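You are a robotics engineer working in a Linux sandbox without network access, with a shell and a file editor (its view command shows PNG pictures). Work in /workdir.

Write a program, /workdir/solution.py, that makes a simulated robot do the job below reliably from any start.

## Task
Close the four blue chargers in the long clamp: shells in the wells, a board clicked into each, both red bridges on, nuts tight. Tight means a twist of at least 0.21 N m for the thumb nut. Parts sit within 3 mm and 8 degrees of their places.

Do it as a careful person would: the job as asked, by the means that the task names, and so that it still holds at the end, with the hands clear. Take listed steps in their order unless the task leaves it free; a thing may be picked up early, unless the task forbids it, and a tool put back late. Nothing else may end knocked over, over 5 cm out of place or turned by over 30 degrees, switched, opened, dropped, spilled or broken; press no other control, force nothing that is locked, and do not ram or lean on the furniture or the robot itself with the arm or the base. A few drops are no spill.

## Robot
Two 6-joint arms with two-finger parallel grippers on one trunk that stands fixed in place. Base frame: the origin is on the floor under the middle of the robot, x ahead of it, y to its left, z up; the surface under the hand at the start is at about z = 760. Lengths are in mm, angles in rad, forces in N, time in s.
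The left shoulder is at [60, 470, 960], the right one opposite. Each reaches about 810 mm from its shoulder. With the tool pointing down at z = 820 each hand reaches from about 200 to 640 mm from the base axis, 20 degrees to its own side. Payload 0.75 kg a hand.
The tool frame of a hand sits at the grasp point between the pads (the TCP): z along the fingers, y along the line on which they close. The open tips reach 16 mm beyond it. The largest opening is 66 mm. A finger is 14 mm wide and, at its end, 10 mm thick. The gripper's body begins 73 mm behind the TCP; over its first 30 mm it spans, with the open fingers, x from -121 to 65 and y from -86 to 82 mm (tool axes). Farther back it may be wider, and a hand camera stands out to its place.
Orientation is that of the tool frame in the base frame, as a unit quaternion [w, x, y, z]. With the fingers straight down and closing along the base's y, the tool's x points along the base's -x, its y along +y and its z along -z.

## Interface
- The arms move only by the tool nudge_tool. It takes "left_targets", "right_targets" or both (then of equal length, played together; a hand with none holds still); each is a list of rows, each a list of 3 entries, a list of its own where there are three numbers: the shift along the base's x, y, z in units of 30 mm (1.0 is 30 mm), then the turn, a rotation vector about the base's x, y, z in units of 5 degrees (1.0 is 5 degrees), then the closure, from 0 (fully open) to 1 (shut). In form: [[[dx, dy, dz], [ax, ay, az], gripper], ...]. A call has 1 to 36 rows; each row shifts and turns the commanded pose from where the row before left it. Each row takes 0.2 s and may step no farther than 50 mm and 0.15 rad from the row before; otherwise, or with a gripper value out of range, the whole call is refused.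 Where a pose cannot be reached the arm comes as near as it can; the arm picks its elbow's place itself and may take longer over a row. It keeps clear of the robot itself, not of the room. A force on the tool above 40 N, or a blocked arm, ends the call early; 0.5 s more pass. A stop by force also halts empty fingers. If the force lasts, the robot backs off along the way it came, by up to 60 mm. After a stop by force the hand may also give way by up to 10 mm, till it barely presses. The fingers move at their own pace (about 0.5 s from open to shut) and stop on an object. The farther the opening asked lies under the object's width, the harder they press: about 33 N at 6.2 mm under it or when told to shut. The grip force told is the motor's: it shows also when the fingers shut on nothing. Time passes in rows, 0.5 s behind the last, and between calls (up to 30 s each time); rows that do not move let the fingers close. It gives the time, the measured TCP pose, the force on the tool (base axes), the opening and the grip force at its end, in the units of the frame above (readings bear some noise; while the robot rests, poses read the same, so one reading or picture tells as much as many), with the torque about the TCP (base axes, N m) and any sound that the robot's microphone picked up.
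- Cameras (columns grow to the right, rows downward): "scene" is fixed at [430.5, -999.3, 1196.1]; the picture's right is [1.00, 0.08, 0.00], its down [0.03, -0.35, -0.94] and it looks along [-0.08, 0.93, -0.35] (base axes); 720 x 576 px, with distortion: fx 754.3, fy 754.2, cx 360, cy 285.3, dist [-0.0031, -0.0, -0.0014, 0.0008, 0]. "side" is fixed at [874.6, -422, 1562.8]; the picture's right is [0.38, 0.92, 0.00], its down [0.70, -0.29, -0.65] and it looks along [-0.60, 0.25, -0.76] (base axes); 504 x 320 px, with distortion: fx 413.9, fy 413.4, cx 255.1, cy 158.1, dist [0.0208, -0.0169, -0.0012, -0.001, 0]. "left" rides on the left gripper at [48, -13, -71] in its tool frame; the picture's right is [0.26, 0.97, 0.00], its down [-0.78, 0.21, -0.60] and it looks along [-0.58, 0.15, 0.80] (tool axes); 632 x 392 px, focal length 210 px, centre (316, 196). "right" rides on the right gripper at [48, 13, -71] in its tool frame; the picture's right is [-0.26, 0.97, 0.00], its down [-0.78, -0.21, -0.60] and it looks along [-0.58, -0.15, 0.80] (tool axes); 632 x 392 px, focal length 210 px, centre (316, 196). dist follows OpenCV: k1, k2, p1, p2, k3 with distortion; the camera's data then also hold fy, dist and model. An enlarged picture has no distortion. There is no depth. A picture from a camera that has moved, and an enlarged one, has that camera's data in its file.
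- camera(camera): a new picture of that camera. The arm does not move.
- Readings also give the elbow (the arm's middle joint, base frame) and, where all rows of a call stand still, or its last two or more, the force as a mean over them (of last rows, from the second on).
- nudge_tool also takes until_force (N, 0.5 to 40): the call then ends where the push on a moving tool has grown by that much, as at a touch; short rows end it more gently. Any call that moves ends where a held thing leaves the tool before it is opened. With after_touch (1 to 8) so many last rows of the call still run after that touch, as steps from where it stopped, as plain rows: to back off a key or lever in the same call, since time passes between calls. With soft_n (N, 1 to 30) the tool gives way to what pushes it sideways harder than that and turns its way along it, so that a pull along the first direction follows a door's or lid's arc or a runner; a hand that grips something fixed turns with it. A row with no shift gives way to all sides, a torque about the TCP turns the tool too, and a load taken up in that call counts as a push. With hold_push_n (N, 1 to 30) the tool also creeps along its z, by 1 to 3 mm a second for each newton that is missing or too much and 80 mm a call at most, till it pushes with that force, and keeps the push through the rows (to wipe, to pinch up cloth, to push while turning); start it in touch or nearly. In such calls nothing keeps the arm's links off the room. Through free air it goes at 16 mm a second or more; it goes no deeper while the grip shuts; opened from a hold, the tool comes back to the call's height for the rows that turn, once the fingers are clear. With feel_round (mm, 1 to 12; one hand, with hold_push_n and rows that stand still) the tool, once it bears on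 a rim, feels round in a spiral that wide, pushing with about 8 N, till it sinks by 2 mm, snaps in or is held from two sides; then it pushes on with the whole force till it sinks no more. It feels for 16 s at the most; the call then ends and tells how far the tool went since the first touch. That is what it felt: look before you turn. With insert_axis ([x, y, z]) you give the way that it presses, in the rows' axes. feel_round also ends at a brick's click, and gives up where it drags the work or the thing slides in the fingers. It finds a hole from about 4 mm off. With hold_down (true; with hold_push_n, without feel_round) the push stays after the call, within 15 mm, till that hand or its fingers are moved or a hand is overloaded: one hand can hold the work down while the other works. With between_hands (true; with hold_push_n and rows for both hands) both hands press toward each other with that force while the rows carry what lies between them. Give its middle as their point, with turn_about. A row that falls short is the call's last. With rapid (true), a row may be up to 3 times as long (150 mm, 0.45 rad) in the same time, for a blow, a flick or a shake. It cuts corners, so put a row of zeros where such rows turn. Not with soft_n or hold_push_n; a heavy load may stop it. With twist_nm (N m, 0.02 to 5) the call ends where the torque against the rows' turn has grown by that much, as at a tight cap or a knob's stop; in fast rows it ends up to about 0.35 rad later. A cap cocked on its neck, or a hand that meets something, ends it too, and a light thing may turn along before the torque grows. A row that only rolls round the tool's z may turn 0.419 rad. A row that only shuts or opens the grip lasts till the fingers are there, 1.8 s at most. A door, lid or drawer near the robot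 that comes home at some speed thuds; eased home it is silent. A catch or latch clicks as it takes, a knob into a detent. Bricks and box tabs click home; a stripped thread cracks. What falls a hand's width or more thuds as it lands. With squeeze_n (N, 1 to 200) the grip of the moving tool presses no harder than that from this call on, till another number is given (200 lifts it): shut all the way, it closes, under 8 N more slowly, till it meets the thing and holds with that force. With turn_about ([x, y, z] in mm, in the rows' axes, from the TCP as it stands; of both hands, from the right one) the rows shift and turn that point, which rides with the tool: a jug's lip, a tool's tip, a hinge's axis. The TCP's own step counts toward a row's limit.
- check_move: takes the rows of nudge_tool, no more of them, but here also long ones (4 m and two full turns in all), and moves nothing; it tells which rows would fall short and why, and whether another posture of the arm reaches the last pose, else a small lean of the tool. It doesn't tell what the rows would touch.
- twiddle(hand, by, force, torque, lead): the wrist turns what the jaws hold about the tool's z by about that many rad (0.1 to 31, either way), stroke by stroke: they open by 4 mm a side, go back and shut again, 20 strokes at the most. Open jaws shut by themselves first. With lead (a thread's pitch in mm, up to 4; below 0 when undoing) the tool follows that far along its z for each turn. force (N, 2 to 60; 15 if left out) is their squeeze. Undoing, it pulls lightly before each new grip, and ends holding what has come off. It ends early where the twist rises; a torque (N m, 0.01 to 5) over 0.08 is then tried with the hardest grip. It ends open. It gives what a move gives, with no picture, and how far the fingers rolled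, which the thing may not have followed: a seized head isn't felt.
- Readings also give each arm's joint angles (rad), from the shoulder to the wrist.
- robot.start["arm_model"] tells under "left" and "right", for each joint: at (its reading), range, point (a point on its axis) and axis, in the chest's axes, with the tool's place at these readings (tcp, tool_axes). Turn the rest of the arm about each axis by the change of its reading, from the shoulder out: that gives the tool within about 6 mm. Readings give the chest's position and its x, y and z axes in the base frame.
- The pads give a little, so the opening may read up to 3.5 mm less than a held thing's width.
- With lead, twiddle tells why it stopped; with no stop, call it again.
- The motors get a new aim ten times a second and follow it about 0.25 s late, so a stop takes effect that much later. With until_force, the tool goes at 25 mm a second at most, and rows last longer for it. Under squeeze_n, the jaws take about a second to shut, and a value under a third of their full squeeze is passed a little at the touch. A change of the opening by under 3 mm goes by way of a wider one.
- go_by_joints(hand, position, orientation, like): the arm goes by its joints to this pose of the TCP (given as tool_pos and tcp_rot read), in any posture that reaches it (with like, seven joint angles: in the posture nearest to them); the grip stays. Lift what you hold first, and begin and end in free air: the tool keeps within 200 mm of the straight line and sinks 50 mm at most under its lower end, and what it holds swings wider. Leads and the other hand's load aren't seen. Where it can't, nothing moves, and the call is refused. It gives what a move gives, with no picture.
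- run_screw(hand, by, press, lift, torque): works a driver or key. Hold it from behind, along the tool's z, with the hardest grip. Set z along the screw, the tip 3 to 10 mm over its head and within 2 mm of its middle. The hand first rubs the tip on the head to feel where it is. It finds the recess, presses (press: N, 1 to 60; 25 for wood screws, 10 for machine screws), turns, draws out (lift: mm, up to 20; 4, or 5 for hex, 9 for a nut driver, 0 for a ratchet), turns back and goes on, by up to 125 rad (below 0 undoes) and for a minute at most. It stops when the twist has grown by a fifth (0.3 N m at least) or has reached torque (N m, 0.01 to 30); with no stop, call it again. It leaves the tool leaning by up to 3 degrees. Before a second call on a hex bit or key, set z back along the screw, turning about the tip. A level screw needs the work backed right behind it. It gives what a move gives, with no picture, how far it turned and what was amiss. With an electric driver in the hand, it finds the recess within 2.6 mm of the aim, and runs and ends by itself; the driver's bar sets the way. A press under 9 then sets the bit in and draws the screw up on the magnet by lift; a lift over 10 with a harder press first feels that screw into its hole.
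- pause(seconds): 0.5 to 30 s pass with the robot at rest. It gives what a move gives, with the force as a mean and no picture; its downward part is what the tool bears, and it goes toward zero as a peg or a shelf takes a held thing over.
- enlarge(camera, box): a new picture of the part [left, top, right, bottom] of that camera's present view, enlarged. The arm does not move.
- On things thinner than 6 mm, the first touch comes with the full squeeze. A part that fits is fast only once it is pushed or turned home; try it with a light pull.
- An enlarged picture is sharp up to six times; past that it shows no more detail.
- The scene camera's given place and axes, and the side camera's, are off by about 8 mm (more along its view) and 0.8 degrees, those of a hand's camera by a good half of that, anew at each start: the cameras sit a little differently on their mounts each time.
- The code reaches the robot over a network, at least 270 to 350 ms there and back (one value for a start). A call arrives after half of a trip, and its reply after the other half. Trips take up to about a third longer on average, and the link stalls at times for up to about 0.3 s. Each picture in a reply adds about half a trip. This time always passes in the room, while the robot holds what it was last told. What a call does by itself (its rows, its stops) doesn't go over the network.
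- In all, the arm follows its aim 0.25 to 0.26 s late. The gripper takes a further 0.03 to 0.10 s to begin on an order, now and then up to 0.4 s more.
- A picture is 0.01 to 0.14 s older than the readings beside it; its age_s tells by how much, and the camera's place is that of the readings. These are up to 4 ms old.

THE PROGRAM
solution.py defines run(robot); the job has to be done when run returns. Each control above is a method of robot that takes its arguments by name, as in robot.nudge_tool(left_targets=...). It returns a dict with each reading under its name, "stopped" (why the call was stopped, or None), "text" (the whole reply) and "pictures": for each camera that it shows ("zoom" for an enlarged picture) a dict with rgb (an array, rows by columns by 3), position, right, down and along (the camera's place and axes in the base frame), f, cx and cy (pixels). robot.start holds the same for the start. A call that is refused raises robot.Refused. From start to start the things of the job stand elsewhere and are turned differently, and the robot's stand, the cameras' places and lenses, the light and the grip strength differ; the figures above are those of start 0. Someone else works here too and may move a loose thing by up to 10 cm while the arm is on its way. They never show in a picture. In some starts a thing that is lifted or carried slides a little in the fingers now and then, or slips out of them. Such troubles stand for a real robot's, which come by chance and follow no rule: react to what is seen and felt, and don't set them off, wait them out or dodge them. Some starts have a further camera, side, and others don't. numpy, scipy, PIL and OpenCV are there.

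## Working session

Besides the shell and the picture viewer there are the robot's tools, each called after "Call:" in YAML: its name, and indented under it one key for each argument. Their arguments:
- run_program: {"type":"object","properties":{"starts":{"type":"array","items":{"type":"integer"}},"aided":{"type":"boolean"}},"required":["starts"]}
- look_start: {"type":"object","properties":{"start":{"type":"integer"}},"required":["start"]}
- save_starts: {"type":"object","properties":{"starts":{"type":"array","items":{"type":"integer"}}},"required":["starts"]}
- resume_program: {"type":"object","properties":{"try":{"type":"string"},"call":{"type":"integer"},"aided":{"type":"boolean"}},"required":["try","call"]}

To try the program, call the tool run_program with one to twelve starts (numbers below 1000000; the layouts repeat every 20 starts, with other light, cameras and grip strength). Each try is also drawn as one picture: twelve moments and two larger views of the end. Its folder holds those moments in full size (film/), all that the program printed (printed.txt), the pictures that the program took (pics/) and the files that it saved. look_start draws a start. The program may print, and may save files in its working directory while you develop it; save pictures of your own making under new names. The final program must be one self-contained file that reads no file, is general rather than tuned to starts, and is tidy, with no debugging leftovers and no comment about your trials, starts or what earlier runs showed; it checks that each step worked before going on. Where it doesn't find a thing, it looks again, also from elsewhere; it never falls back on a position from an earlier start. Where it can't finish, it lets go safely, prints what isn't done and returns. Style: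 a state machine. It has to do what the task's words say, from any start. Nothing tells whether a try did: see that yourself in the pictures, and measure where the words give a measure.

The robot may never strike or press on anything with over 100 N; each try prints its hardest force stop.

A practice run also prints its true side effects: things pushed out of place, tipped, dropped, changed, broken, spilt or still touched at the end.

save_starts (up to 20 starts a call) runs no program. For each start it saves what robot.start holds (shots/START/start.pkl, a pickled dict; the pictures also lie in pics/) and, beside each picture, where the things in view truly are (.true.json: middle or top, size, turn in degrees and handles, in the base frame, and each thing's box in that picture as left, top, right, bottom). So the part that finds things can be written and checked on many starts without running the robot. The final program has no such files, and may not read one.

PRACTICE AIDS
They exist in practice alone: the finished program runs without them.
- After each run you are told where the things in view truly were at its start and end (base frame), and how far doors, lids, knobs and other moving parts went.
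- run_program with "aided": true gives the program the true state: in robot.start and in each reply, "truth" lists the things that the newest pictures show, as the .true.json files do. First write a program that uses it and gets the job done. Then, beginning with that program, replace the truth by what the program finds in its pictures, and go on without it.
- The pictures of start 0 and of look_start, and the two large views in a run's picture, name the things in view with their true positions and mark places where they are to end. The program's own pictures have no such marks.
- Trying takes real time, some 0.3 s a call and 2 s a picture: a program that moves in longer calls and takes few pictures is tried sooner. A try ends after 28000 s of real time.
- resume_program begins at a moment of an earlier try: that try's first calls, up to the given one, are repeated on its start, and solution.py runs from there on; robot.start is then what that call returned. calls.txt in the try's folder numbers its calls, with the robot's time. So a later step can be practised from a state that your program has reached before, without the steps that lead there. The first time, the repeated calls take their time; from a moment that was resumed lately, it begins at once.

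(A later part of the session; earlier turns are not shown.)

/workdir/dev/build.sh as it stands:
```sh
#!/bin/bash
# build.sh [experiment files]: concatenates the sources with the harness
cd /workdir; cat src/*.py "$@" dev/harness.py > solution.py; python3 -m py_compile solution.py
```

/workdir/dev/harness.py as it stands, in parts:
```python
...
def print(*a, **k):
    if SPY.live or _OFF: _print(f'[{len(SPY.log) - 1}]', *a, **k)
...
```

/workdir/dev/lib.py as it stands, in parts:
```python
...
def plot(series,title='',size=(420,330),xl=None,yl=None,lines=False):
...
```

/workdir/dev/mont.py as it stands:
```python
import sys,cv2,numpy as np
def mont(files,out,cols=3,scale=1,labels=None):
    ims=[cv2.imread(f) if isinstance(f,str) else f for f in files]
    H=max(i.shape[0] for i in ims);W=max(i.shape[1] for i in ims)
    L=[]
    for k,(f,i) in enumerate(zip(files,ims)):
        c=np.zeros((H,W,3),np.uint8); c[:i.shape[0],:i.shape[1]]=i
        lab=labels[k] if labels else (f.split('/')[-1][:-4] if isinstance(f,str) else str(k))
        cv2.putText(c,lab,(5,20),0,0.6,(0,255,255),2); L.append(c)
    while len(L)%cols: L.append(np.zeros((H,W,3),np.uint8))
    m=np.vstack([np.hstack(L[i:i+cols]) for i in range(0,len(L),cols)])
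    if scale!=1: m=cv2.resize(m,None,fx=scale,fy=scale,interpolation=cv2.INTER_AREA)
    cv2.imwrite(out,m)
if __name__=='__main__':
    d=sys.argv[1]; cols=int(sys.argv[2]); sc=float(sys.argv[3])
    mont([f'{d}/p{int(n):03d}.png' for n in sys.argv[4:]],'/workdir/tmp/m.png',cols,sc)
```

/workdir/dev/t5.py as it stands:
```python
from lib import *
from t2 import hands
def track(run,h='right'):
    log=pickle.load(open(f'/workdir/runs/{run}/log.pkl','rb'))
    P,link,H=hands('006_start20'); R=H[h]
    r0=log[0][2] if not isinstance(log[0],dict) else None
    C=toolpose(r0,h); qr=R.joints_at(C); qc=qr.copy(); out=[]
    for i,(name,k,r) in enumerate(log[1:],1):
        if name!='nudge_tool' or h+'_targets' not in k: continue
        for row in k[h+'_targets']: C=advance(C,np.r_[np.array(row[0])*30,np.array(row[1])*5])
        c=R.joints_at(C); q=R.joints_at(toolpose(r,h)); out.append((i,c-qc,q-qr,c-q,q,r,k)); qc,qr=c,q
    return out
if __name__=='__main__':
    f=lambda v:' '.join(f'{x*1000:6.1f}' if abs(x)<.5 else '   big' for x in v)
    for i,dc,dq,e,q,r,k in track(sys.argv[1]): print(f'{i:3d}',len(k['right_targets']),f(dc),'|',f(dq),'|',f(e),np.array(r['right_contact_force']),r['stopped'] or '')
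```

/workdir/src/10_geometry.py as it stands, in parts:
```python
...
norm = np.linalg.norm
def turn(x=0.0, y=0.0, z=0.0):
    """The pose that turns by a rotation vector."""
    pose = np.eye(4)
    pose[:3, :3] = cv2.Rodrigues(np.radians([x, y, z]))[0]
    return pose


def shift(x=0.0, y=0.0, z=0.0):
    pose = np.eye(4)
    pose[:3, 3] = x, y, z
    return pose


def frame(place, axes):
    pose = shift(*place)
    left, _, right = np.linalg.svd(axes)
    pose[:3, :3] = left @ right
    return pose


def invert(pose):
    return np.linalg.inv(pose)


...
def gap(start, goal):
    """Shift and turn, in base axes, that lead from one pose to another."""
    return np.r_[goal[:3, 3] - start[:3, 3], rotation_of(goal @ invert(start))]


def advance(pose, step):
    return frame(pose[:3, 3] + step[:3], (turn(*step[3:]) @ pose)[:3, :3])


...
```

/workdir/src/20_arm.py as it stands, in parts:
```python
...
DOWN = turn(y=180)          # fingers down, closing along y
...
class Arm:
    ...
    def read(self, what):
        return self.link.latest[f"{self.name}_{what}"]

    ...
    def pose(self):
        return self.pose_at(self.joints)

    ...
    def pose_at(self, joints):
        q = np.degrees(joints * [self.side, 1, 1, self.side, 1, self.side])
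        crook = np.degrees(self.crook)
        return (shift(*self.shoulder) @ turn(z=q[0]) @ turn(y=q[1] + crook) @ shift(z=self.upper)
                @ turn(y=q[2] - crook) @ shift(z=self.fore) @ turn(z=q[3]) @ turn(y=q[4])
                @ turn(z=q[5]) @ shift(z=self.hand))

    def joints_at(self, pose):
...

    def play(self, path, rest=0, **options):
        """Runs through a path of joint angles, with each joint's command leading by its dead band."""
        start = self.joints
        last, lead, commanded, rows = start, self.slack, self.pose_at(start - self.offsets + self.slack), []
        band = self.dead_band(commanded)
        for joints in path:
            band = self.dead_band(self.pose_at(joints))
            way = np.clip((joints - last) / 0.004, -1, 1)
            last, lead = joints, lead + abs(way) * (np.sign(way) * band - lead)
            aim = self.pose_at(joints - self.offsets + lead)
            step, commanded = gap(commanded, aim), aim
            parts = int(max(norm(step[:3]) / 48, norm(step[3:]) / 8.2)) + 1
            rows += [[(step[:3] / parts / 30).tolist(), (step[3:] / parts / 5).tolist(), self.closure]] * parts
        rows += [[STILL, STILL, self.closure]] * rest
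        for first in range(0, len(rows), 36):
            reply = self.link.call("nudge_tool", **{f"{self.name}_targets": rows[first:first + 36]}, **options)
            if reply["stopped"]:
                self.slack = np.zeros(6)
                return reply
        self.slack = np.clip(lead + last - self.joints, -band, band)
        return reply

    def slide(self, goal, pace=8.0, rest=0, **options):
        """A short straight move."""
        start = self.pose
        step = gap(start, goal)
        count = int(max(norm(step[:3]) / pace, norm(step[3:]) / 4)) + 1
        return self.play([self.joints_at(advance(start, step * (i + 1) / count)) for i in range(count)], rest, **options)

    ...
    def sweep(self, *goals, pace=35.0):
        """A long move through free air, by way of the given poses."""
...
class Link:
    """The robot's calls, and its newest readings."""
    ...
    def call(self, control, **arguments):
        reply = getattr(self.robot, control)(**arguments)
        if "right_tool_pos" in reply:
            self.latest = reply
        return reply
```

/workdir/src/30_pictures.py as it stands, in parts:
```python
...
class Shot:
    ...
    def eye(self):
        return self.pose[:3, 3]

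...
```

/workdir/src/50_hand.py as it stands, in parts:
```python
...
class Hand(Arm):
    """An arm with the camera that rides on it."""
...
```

```bash
cd /workdir && python3 dev/mont.py runs/010_start12 4 0.75 12 15 16 17 18 19 20 21; python3 dev/t5.py 010_start12 | sed -n '7,45p' | cut -c1-160
```

```text
 12 1   -9.1    7.9  -13.9    4.6    7.1  -11.9 |   -9.2    5.1   -0.5   10.5   -3.7  -11.9 |  -10.9    8.2  -10.4   21.9   -6.9  -17.2 [-0.6 -0.2  1.5] 
 14 1    4.5   26.1  -25.0   -5.3    5.6   -1.7 |   -0.2   31.6  -22.5    0.9    7.1   -3.3 |   -6.1    2.7  -13.0   15.7   -8.3  -15.6 [-8.7 -8.6  0.1] 
 15 1    2.6   11.8   25.3   -6.1  -32.4    2.5 |    1.3   11.9    6.9   -7.6  -25.4   -0.2 |   -4.8    2.6    5.4   17.3  -15.2  -13.0 [2.8 0.9 1.4] 
 16 1    0.8   10.3   12.6    2.8  -21.7    2.2 |    1.0    0.1   28.0    2.5  -30.0   -0.4 |   -5.1   12.8  -10.0   17.6   -6.9  -10.4 [1.3 0.8 3.2] 
 17 1   -0.7   11.1  -13.7   -1.5    1.5    2.1 |    0.9   15.6   -6.9   -0.7    1.3    1.0 |   -6.7    8.3  -16.8   16.8   -6.7   -9.2 [-8.9 -8.3  0.4] 
 18 1   -2.3    0.3  -12.2   -0.3    4.1    1.1 |    0.1    5.3  -20.8    0.0   13.4    0.5 |   -9.1    3.3   -8.2   16.5  -16.0   -8.6 [-8.6 -8.  -0.7] 
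 19 1   -1.8  -38.6   18.4    0.0  -15.1    0.2 |    0.3    0.0    3.7   -3.8   -8.1    6.9 |  -11.2  -35.3    6.5   20.3  -23.0  -15.3 [ 5.4  5.4 -1.7] 
 20 1   -1.6   -8.2   10.7    4.5   -7.0   -7.2 |   -1.3   -4.0    8.0    0.3   -8.0   -2.9 |  -11.5  -39.6    9.2   24.5  -22.0  -19.6 [ 9.3  9.7 -2. ] 
 21 1   -0.3   -2.9   -0.3    3.2    9.4   -3.2 |   -0.5   -7.8   10.2    6.2    0.1   -3.9 |  -11.2  -34.7   -1.4   21.5  -12.7  -18.9 [ 9.9  9.3 -2.2] 
 22 1    0.7    0.1    0.0   -4.2  -13.4    0.8 |   -0.1   -1.6    1.2   -3.7   -6.0    2.4 |  -10.5  -33.0   -2.5   21.1  -20.2  -20.5 [ 3.5  2.5 -1.5] 
 23 1    0.9   37.8   -8.4    1.1   11.8   -1.5 |   -0.4   -0.2    1.8    2.2   -1.3  -11.0 |   -9.2    4.9  -12.7   20.0   -7.0  -11.1 [-3.8 -2.9  0.3] 
 24 1    1.6    4.9  -10.0   -2.0    7.7    9.4 |    0.2    6.1  -16.6   -0.6   16.4    6.4 |   -7.8    3.8   -6.1   18.6  -15.8   -8.0 [-9.  -7.5 -0.6] 
 25 3    0.0    0.0   -0.0    0.0    0.0    0.0 |   -0.2    1.2   -2.3    2.1    1.2    2.1 |   -7.6    2.6   -3.8   16.5  -17.0  -10.1 [-3.8 -4.4  0.9] 
 26 1   -0.0  -43.9  -18.7    0.2   21.1    0.4 |   -0.2   -0.6  -27.4   -3.9   21.7   -1.3 |   -7.4  -40.8    4.9   20.6  -17.6   -8.4 [-3.6 -4.5 -2.3] 
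 27 1    0.3  -17.3   12.0    4.6   17.6    2.1 |   -0.4  -12.5    2.1    0.0    8.3    8.3 |   -6.7  -45.6   14.7   25.2   -8.3  -14.7 [10.   7.  -2.6] 
 28 1    0.7  -10.4   -1.3    3.8   22.1   -6.5 |    0.3   -8.1    3.5    6.8   23.2   -6.7 |   -6.4  -47.8    9.9   22.3   -9.4  -14.5 [ 5.4  3.9 -2.5] 
 29 1    0.3   -7.3  -17.0   -4.4    5.1   -0.2 |    0.3   -5.8  -13.5    0.3   13.3   -2.1 |   -6.4  -49.4    6.4   17.6  -17.6  -12.6 [-1.8 -0.7 -4.2] 
 30 4   -0.1  -38.8 -139.0   -0.7  175.0    5.8 |   -1.3  -31.8 -154.4    1.1  186.4   -1.0 |   -5.2  -56.4   21.8   15.8  -29.1   -5.8 [-0.8 -0.7 -4.5] 
 32 6 -199.3 -364.2    big    5.7 -211.8 -199.6 | -191.0 -386.5    big   -1.0 -219.0 -186.5 |  -13.4  -34.1   15.0   22.4  -21.9  -18.9 [8.2 6.1 0.1] 
 33 10    3.2  106.9  119.3   -1.5 -189.2   -2.5 |   -3.6   61.8  127.8    0.9 -191.9   -4.2 |   -6.7   11.0    6.5   19.9  -19.2  -17.3 [1.7 0.8 2.3] 
 34 2    5.3   29.7  -19.0   -4.2    7.0    5.8 |    6.3   28.5    3.6   -5.2   -6.7    8.0 |   -7.7   12.1  -16.1   21.0   -5.5  -19.5 [-6.2 -3.5  0.7] 
 35 1   -2.5    0.5  -21.3    2.7   12.1   -5.3 |    0.2    4.9  -28.6   -0.7   17.5   -6.1 |  -10.3    7.7   -8.8   24.4  -10.8  -18.7 [-8.  -5.1 -0.2] 
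 37 1   -4.7    8.9   21.3    2.2  -18.9    4.5 |   -5.7    5.8    5.2    5.1  -11.8   -1.2 |   -9.3   10.8    7.2   21.5  -17.9  -13.1 [1.8 1.1 2.5] 
 38 1    4.4    6.1   13.7   -4.2  -17.2    3.6 |    1.0    8.0   15.3   -1.4  -17.5    3.9 |   -5.9    8.9    5.6   18.8  -17.5  -13.3 [ 0.4 -0.3  2.2] 
 39 1    1.6   12.2    8.1   -1.2  -20.2   -0.4 |    3.6   11.0    8.2   -2.5  -17.9    2.9 |   -7.9   10.1    5.5   20.1  -19.9  -16.6 [1.5 0.5 2.8] 
 40 1   -4.0    9.1    0.0    2.4  -11.2   -6.0 |    0.1    7.1    8.1   -0.1  -21.5    1.1 |  -12.0   12.1   -2.5   22.6   -9.7  -23.7 [1.6 1.2 2. ] 
 41 1   -2.1    0.1  -11.0    1.7    8.9   -3.7 |   -1.6    1.3   -0.7    1.0    3.9   -2.0 |  -12.5   10.9  -12.7   23.3   -4.6  -25.4 [-5.  -2.3 -0.3] 
 42 1   -0.5    0.1   -8.5    0.2    7.3   -1.7 |   -1.1    2.8   -9.2    0.3   12.7   -1.0 |  -11.9    8.2  -12.0   23.3  -10.1  -26.1 [-8.2 -4.2 -0.1] 
 43 1    1.2  -36.2   16.7    0.4   -9.7   -1.4 |   -0.8   -0.8    5.3    1.9  -10.2   -4.8 |   -9.9  -27.1   -0.5   21.8   -9.6  -22.8 [ 6.7  3.6 -1.5] 
 44 1    2.5   -4.7   -0.0   -3.0   -0.8    6.9 |   -1.5   -0.8    1.0    1.6    2.3   -2.2 |   -6.0  -31.0   -1.6   17.2  -12.6  -13.7 [ 2.4  1.5 -3.6] 
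 45 1    2.9    0.4  -19.5   -3.7   10.6    6.3 |    5.9   -5.3   -5.9   -5.5    5.6    8.8 |   -9.0  -25.3  -15.1   19.1   -7.6  -16.2 [ 1.5  0.5 -2.9] 
 46 1   -5.3   -0.4   21.3    3.7  -15.5   -5.9 |    0.6   -1.6    7.4   -1.9  -14.6    1.3 |  -14.9  -24.1   -1.3   24.7   -8.6  -23.4 [ 8.   5.1 -1.4] 
 47 1   -3.6   -0.0   -0.1    3.8    6.4   -3.7 |   -3.1   -0.2    0.3    2.3    0.4   -4.2 |  -15.4  -24.0   -1.7   26.2   -2.7  -22.9 [ 6.4  3.6 -1.6] 
 48 1   -0.5   -0.0    0.0    1.4    3.4    1.0 |   -5.2   -0.2   -0.3    9.2    9.0   -1.1 |  -10.7  -23.8   -1.4   18.5   -8.3  -20.7 [ 2.2  1.8 -2.9] 
 49 1    5.3   33.8    1.4   -7.7   -7.5    1.0 |    0.4    0.0    0.2   -8.8   -2.3   -1.0 |   -5.8    9.9   -0.2   19.6  -13.4  -18.7 [0.6 1.1 2.3] 
 50 1    2.8    6.4    0.2    2.5   -6.6    1.3 |    3.1    2.6    3.3   -1.5   -8.5    0.8 |   -6.0   13.7   -3.3   23.6  -11.5  -18.3 [ 0.3 -0.2  1.8] 
 51 1   -0.6    6.5    0.2    2.9   -7.2   -0.1 |    0.0    9.5   -2.7    4.9    0.6   -1.0 |   -6.6   10.6   -0.4   21.6  -19.2  -17.3 [-1.2 -0.5  2. ] 
 52 1    1.2   -0.1   12.4   -3.3  -19.1    2.3 |   -0.2   -0.7   12.7   -3.3  -23.3    2.4 |   -5.2   11.1   -0.7   21.7  -15.0  -17.5 [1.3 1.  2.5] 
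 53 1   -0.2   12.7  -18.9    2.1    5.1   -3.8 |    0.1   12.6   -2.1    0.6   -4.2   -0.3 |   -5.6   11.2  -17.5   23.3   -5.8  -21.0 [-6.9 -5.1  0.8] 
```

View /workdir/tmp/m.png

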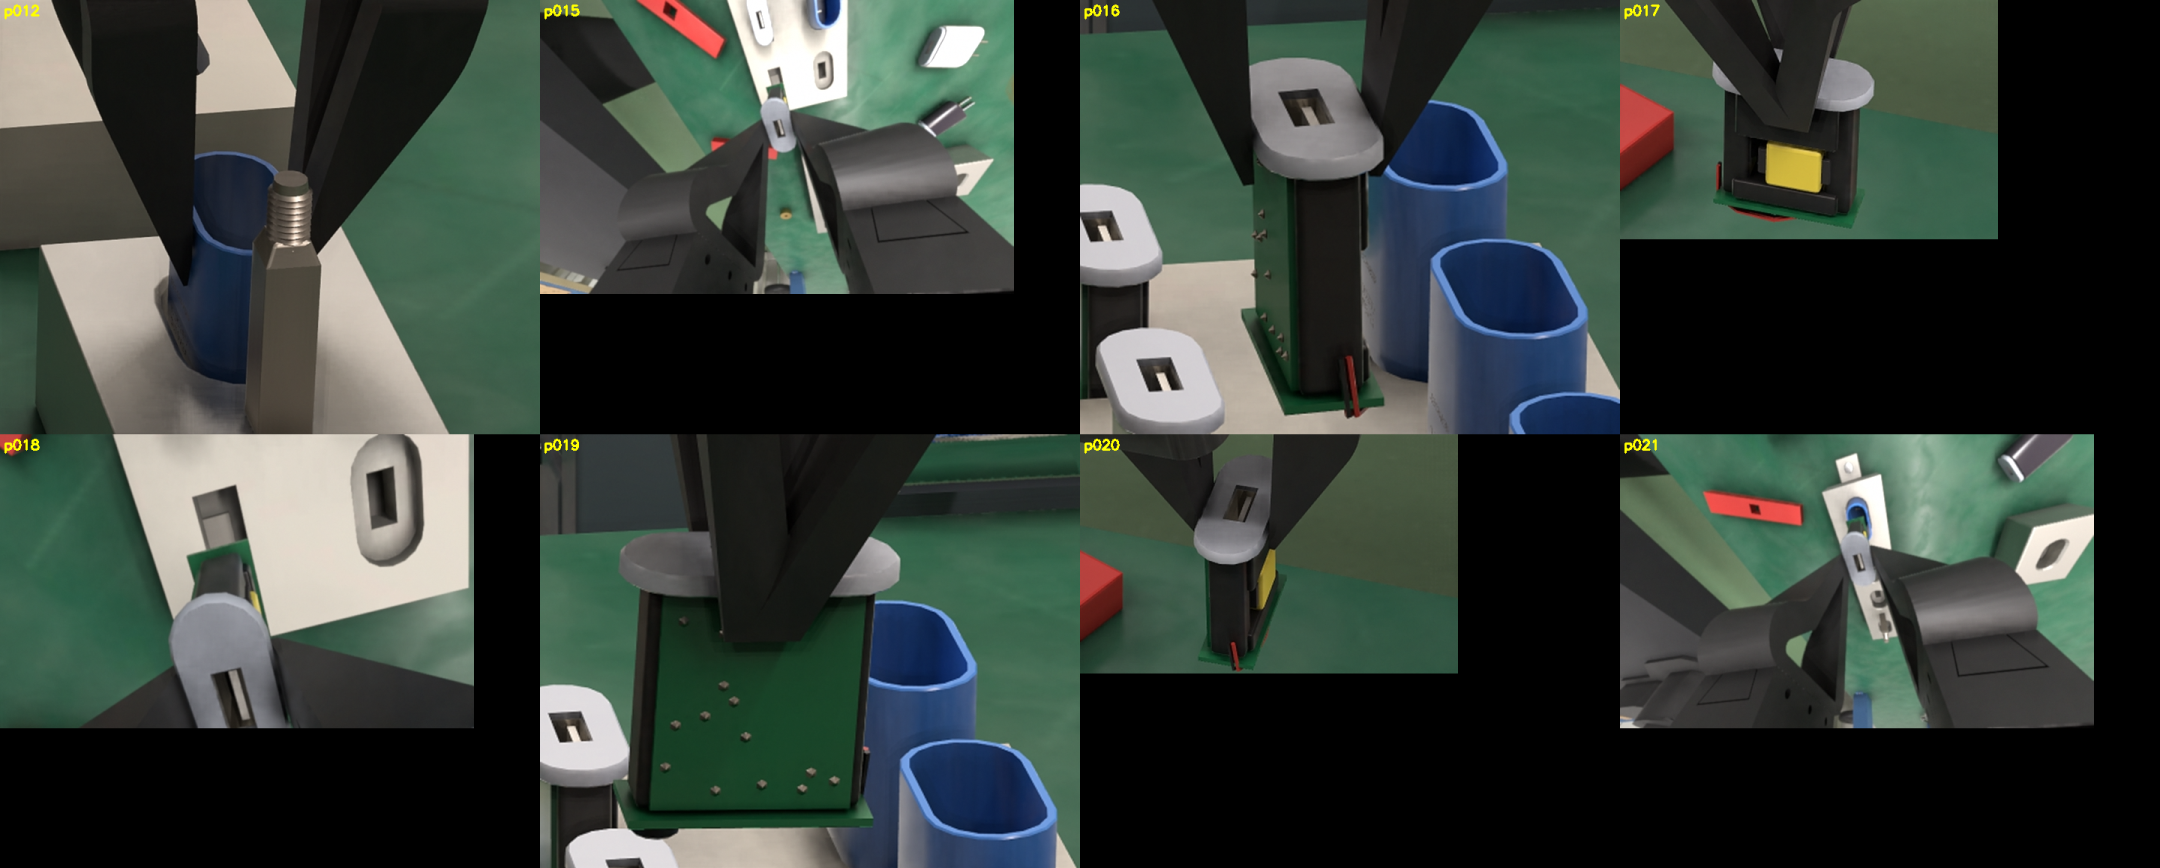

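```bash
cd /workdir && cat > dev/e8.py <<'E'
def main(robot):
    link=Link(robot); R=Hand(link,'right')
    R.sweep(shift(460,-230,900)@turn(z=-90)@DOWN)
    C=frame(robot.start['right_tool_pos'],Rotation.from_quat(np.roll(robot.start['right_tcp_rot'],-1)).as_matrix())
    for name,k,r in robot.log[1:]:
        for row in k['right_targets']: C=advance(C,np.r_[np.array(row[0])*30,np.array(row[1])*5])
    q=R.joints_at(C)
    def go(seq):
        nonlocal C
        rows=[]
        for q in seq:
            P=R.pose_at(q); d=gap(C,P); C=P; rows.append([(d[:3]/30).tolist(),(d[3:]/5).tolist(),0])
        link.call('nudge_tool',right_targets=rows)
    for v,n in(([1,1,1,1,1,1],45),([0]*6,5),([-1,0,0,0,0,0],25),([0,0,-1,0,0,0],45),([0,0,0,0,-1,0],30),([0,1.5,1.5,0,-3,0],30)):
        for i in range(n): q=q+np.array(v)*1e-3; go([q])
E
dev/build.sh dev/e8.py; cat > dev/t6.py <<'E'
from t5 import *
d=track(sys.argv[1])[1:]; ims=[]
Q=np.array([x[4] for x in d])*1000; E=np.array([x[3] for x in d])*1000; J=np.delete(np.array([x[5]['right_joint angles'] for x in d]),2,1)*1000
n=np.arange(len(d))
for j in range(6): ims.append(plot([(n,Q[:,j]+E[:,j]-np.mean(E[:,j])),(n,J[:,j]+np.mean(Q[:,j]-J[:,j]))],f'j{j+1} cmd(blue) read(red)',size=(1500,230),lines=True))
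mont(ims,'/workdir/tmp/m.png',1,1,['']*12)
E
```

```text
(no output)
```

Call:
run_program:
  starts: [12]

```text
start 12: the program ran to its end; ended at 196 s after 181 calls; force stops 0; side effects: none; picture: runs/011_start12/film.png
truly, at the start (base frame, mm): blue shell middle [472.0, 80.0, 793.0], turned -90.0 degrees; blue shell middle [472.0, 20.0, 793.0], turned -90.0 degrees; blue shell middle [472.0, -40.0, 793.0], turned -90.0 degrees; blue shell middle [472.0, -100.0, 793.0], turned -90.0 degrees; red bridge middle [331.0, -9.0, 767.0], turned 129.0 degrees; red bridge middle [340.0, -194.0, 767.0], turned 157.0 degrees; tested board middle [418.0, 80.0, 791.0], turned -90.0 degrees; tested board middle [418.0, 20.0, 791.0], turned -90.0 degrees; tested board middle [418.0, -40.0, 791.0], turned -90.0 degrees; tested board middle [418.0, -100.0, 791.0], turned -90.0 degrees; thumb nut middle [302.0, -388.0, 768.0], turned 41.0 degrees; thumb nut middle [364.0, -403.0, 768.0], turned -41.0 degrees; grey kit tray middle [445.0, -10.0, 774.0], turned -90.0 degrees; fitted charger board middle [617.0, -114.0, 770.0], turned -105.0 degrees; fitted charger board middle [641.0, -216.0, 770.0], turned -50.0 degrees; charger middle [628.0, -117.0, 770.0], turned -105.0 degrees
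truly, at the end (base frame, mm): blue shell middle [472.0, 80.0, 793.0], turned -90.0 degrees; blue shell middle [472.0, 20.0, 793.0], turned -90.0 degrees; blue shell middle [472.0, -40.0, 793.0], turned -90.0 degrees; blue shell middle [472.0, -100.0, 793.0], turned -90.0 degrees; red bridge middle [331.0, -9.0, 767.0], turned 129.0 degrees; red bridge middle [340.0, -194.0, 767.0], turned 157.0 degrees; tested board middle [418.0, 80.0, 791.0], turned -90.0 degrees; tested board middle [418.0, 20.0, 791.0], turned -90.0 degrees; tested board middle [418.0, -40.0, 791.0], turned -90.0 degrees; tested board middle [418.0, -100.0, 791.0], turned -90.0 degrees; thumb nut middle [302.0, -388.0, 768.0], turned 41.0 degrees; thumb nut middle [364.0, -403.0, 768.0], turned -41.0 degrees; fitted charger board middle [641.0, -216.0, 770.0], turned -50.0 degrees; fitted charger board middle [617.0, -114.0, 770.0], turned -105.0 degrees; charger middle [650.0, -208.0, 770.0], turned -50.0 degrees; charger middle [628.0, -117.0, 770.0], turned -105.0 degrees
real time 160 calls 181 pics 4
```

```bash
cd /workdir && python3 dev/t6.py $(ls runs | tail -1)
```

```text
(no output)
```

View /workdir/tmp/m.png

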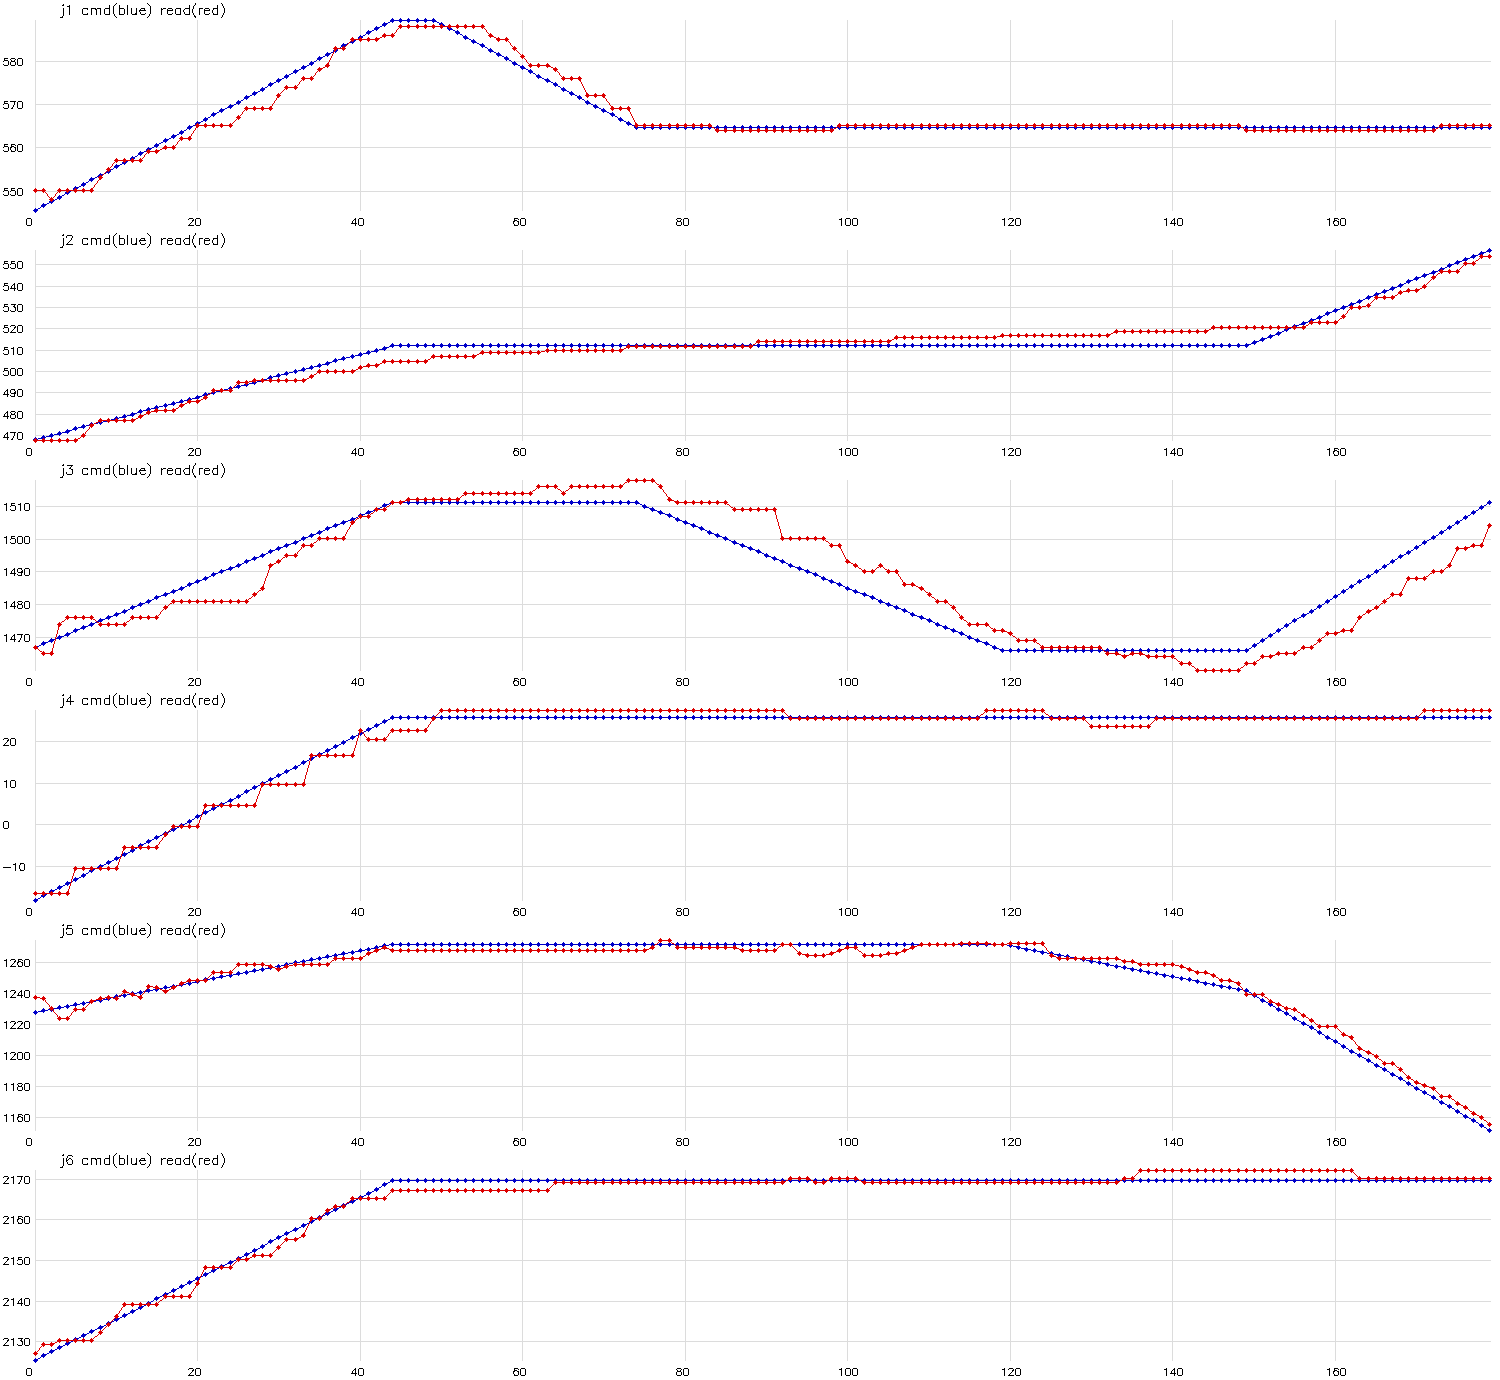

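```bash
cd /workdir && python3 - <<'E'
p='src/20_arm.py'; s=open(p).read()
s=s.replace("def play(self, path, rest=0, **options):","def play(self, path, rest=0, idle=(), **options):")
s=s.replace("""            aim = self.pose_at(joints - self.offsets + lead)
""","""            lead[list(idle)] = 0
            aim = self.pose_at(joints - self.offsets + lead)
""")
open(p,'w').write(s)
E
cat > dev/e9.py <<'E'
def trim2(self,goal,point,gain,rows,use4=False):
    joints,here=self.joints,self.pose@point
    miss=gap(here,goal); miss[:2]*=gain
    slopes=np.transpose([gap(here,self.pose_at(joints+.001*u)@point) for u in np.eye(6)])
    w=1/np.array([.3,.3,.5,3,3,.5]); used=np.array([1,1,0,use4,1,1],bool); ch=np.zeros(6)
    ch[used]=np.linalg.lstsq(slopes[:,used]*w[:,None],miss*w,rcond=None)[0]
    if ch[1]<1 and ch[1]>-5:
        used[1]=False; w[2]=0; ch[:]=0; ch[used]=np.linalg.lstsq(slopes[:,used]*w[:,None],miss*w,rcond=None)[0]
    self.play([joints+ch/1000*(i+1)/rows for i in range(rows)] if rows==1 else [joints+ch/1000]+[joints+ch/1000]*(rows-1),idle=[2])
def main(robot):
    link=Link(robot); R=Hand(link,'right'); pt=shift(3,0,42)
    for pos in((470,-120,860),(420,-400,860)):
        goal=shift(*pos)@turn(z=-90)@DOWN@pt; rad=np.array(pos[:2])-R.shoulder[:2]; rad/=norm(rad); B=np.array([rad,[-rad[1],rad[0]]])
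        for gain,rows,step in((1,1,3),(.6,1,3),(.6,1,1.5),(.6,3,3)):
            E=[]
            for rep in range(2):
                R.sweep(shift(z=90)@goal@invert(pt)); R.slide(shift(z=32)@goal@invert(pt),pace=20)
                for i in range(12):
                    z=-gap(R.pose@pt,goal)[2]
                    trim2(R,shift(z=z-(step if i>2 else 0))@goal,pt,gain,rows); e=-gap(R.pose@pt,goal); E.append([*(B@e[:2]),e[2]-z,norm(e[3:5]),e[5]])
            E=np.array(E).reshape(2,12,5); D=E[:,3:].reshape(-1,5)
            print(pos,gain,rows,step,'rms',np.sqrt((D**2).mean(0)),'dz',D[:,2].mean().round(2),D[:,2].std().round(2),'rad',E[0,:,0].round(1),'tan',E[0,:,1].round(1))
E
dev/build.sh dev/e9.py
```

```text
(no output)
```

Call:
run_program:
  starts: [12]

```text
start 12: the program ran to its end; ended at 284 s after 224 calls; force stops 0; side effects: none; picture: runs/012_start12/film.png
truly, at the start (base frame, mm): blue shell middle [472.0, 80.0, 793.0], turned -90.0 degrees; blue shell middle [472.0, 20.0, 793.0], turned -90.0 degrees; blue shell middle [472.0, -40.0, 793.0], turned -90.0 degrees; blue shell middle [472.0, -100.0, 793.0], turned -90.0 degrees; red bridge middle [331.0, -9.0, 767.0], turned 129.0 degrees; red bridge middle [340.0, -194.0, 767.0], turned 157.0 degrees; tested board middle [418.0, 80.0, 791.0], turned -90.0 degrees; tested board middle [418.0, 20.0, 791.0], turned -90.0 degrees; tested board middle [418.0, -40.0, 791.0], turned -90.0 degrees; tested board middle [418.0, -100.0, 791.0], turned -90.0 degrees; thumb nut middle [302.0, -388.0, 768.0], turned 41.0 degrees; thumb nut middle [364.0, -403.0, 768.0], turned -41.0 degrees; grey kit tray middle [445.0, -10.0, 774.0], turned -90.0 degrees; fitted charger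 board middle [617.0, -114.0, 770.0], turned -105.0 degrees; fitted charger board middle [641.0, -216.0, 770.0], turned -50.0 degrees; charger middle [628.0, -117.0, 770.0], turned -105.0 degrees
truly, at the end (base frame, mm): blue shell middle [472.0, 80.0, 793.0], turned -90.0 degrees; blue shell middle [472.0, 20.0, 793.0], turned -90.0 degrees; blue shell middle [472.0, -40.0, 793.0], turned -90.0 degrees; blue shell middle [472.0, -100.0, 793.0], turned -90.0 degrees; red bridge middle [331.0, -9.0, 767.0], turned 129.0 degrees; red bridge middle [340.0, -194.0, 767.0], turned 157.0 degrees; tested board middle [418.0, 80.0, 791.0], turned -90.0 degrees; tested board middle [418.0, 20.0, 791.0], turned -90.0 degrees; tested board middle [418.0, -40.0, 791.0], turned -90.0 degrees; tested board middle [418.0, -100.0, 791.0], turned -90.0 degrees; thumb nut middle [302.0, -388.0, 768.0], turned 41.0 degrees; thumb nut middle [364.0, -403.0, 768.0], turned -41.0 degrees; closing jig middle [680.0, -330.0, 781.0], turned -90.0 degrees; fitted charger board middle [641.0, -216.0, 770.0], turned -50.0 degrees; charger middle [650.0, -208.0, 770.0], turned -50.0 degrees; fitted charger board middle [617.0, -114.0, 770.0], turned -105.0 degrees
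[28] (470, -120, 860) 1 1 3 rms [1.96 0.35 8.13 2.33 0.19] dz -7.23 3.72 rad [-2.1  0.   2.5 -1.4 -3.7 -2.6  0.7 -3.9 -2.8 -2.1 -1.6 -1.5] tan [-0.7 -0.4 -0.2 -0.3 -0.3 -0.2 -0.3  0.   0.   0.1  0.3  0.4]
[56] (470, -120, 860) 0.6 1 3 rms [1.74 0.57 5.26 0.45 0.11] dz -5.04 1.5 rad [-1.1 -1.6 -1.1 -1.4 -1.  -0.7 -2.3 -1.5 -0.3 -2.  -1.1 -1.1] tan [-0.3  0.4  0.2  0.4  0.4  0.3  0.5  0.4  0.3  0.8  0.3  0.3]
[84] (470, -120, 860) 0.6 1 1.5 rms [0.9  0.74 2.31 0.59 0.15] dz -2.08 0.99 rad [-1.5 -1.5 -1.3 -1.9 -0.2  0.3 -0.6 -0.1  1.2  0.  -1.4 -1.9] tan [-1.  -0.9 -0.8  0.4  0.6  0.5  0.7  0.6  0.4  0.7  0.3 -0.1]
[112] (470, -120, 860) 0.6 3 3 rms [2.19 0.32 5.23 0.63 0.18] dz -4.73 2.23 rad [-2.4 -1.8 -0.8 -1.4 -1.3 -0.8 -1.6 -4.3 -2.9 -4.4 -2.  -2.1] tan [-0.3 -0.4 -0.3 -0.1 -0.1  0.  -0.1 -0.1  0.1  0.   0.   0. ]
[140] (420, -400, 860) 1 1 3 rms [1.26 0.42 3.88 0.76 0.17] dz -3.35 1.97 rad [-1.9  0.3  0.5  0.2 -0.8 -0.7 -1.5 -1.4 -0.3  0.3  0.7  1. ] tan [ 0.  -0.9  0.   0.2  0.3  0.4 -0.1 -0.3 -0.7 -0.8 -0.7 -0.8]
[168] (420, -400, 860) 0.6 1 3 rms [0.62 0.55 3.41 1.13 0.17] dz -3.27 0.97 rad [ 0.5  0.5  0.5 -0.2  1.   0.9  0.6  0.2  0.4  0.3  0.2  0.8] tan [ 0.5  0.5  0.3 -0.1 -1.  -1.  -0.8 -0.9 -0.4 -0.2 -0.   0.1]
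[196] (420, -400, 860) 0.6 1 1.5 rms [0.86 0.36 2.67 1.2  0.18] dz -2.54 0.82 rad [-1.4  1.   0.9  0.2 -0.6 -0.5 -1.2 -1.5 -1.5  0.3  0.8  0.3] tan [ 0.2  0.5  0.4  0.2  0.5  0.4  0.3  0.4  0.4 -0.2 -0.3 -0.3]
[224] (420, -400, 860) 0.6 3 3 rms [0.85 0.52 3.84 1.12 0.06] dz -3.26 2.04 rad [-2.4 -0.8 -0.6 -1.6  0.9 -0.4  0.2  1.1 -0.4  0.9  0.9  1.1] tan [-0.1 -0.3 -0.5 -0.4 -0.2 -0.1 -0.1  0.3  0.1  0.2  0.1  0. ]
real time 177 calls 224 pics 4
```

```bash
cd /workdir; ls; ls src dev runs; wc -l src/*.py dev/*.py; cat dev/build.sh
```

```text
__pycache__
dev
pics
runs
shots
solution.py
src
start0
tmp
dev:
b1.py
b2.py
b3.py
b4.py
ba.py
build.sh
common.py
e1.py
e2.py
e3.py
e4.py
e5.py
e6.py
e7.py
e8.py
e9.py
harness.py
kin.py
lib.py
mont.py
t1.py
t2.py
t3.py
t4.py
t5.py
t6.py
tools.py
xlib.py

runs:
002_start0
003_start12
004_start12
004_start3
005_start12
006_start20
006_start21
006_start22
006_start23
006_start24
006_start25
006_start26
006_start27
006_start28
006_start29
007_start12
008_start12
008_start3
009_start12
010_start12
011_start12
012_start12

src:
10_geometry.py
20_arm.py
30_pictures.py
40_shapes.py
50_hand.py
60_survey.py
   82 src/10_geometry.py
  188 src/20_arm.py
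  189 src/30_pictures.py
   48 src/40_shapes.py
  113 src/50_hand.py
   54 src/60_survey.py
   27 dev/b1.py
   23 dev/b2.py
   26 dev/b3.py
   50 dev/b4.py
   95 dev/ba.py
   92 dev/common.py
   20 dev/e1.py
   21 dev/e2.py
   31 dev/e3.py
   14 dev/e4.py
   20 dev/e5.py
   25 dev/e6.py
   16 dev/e7.py
   15 dev/e8.py
   22 dev/e9.py
   47 dev/harness.py
   17 dev/kin.py
   53 dev/lib.py
   16 dev/mont.py
   10 dev/t1.py
   30 dev/t2.py
   36 dev/t3.py
   35 dev/t4.py
   15 dev/t5.py
    6 dev/t6.py
   60 dev/tools.py
   62 dev/xlib.py
 1558 total
#!/bin/bash
# build.sh [experiment files]: concatenates the sources with the harness
cd /workdir; cat src/*.py "$@" dev/harness.py > solution.py; python3 -m py_compile solution.py
```

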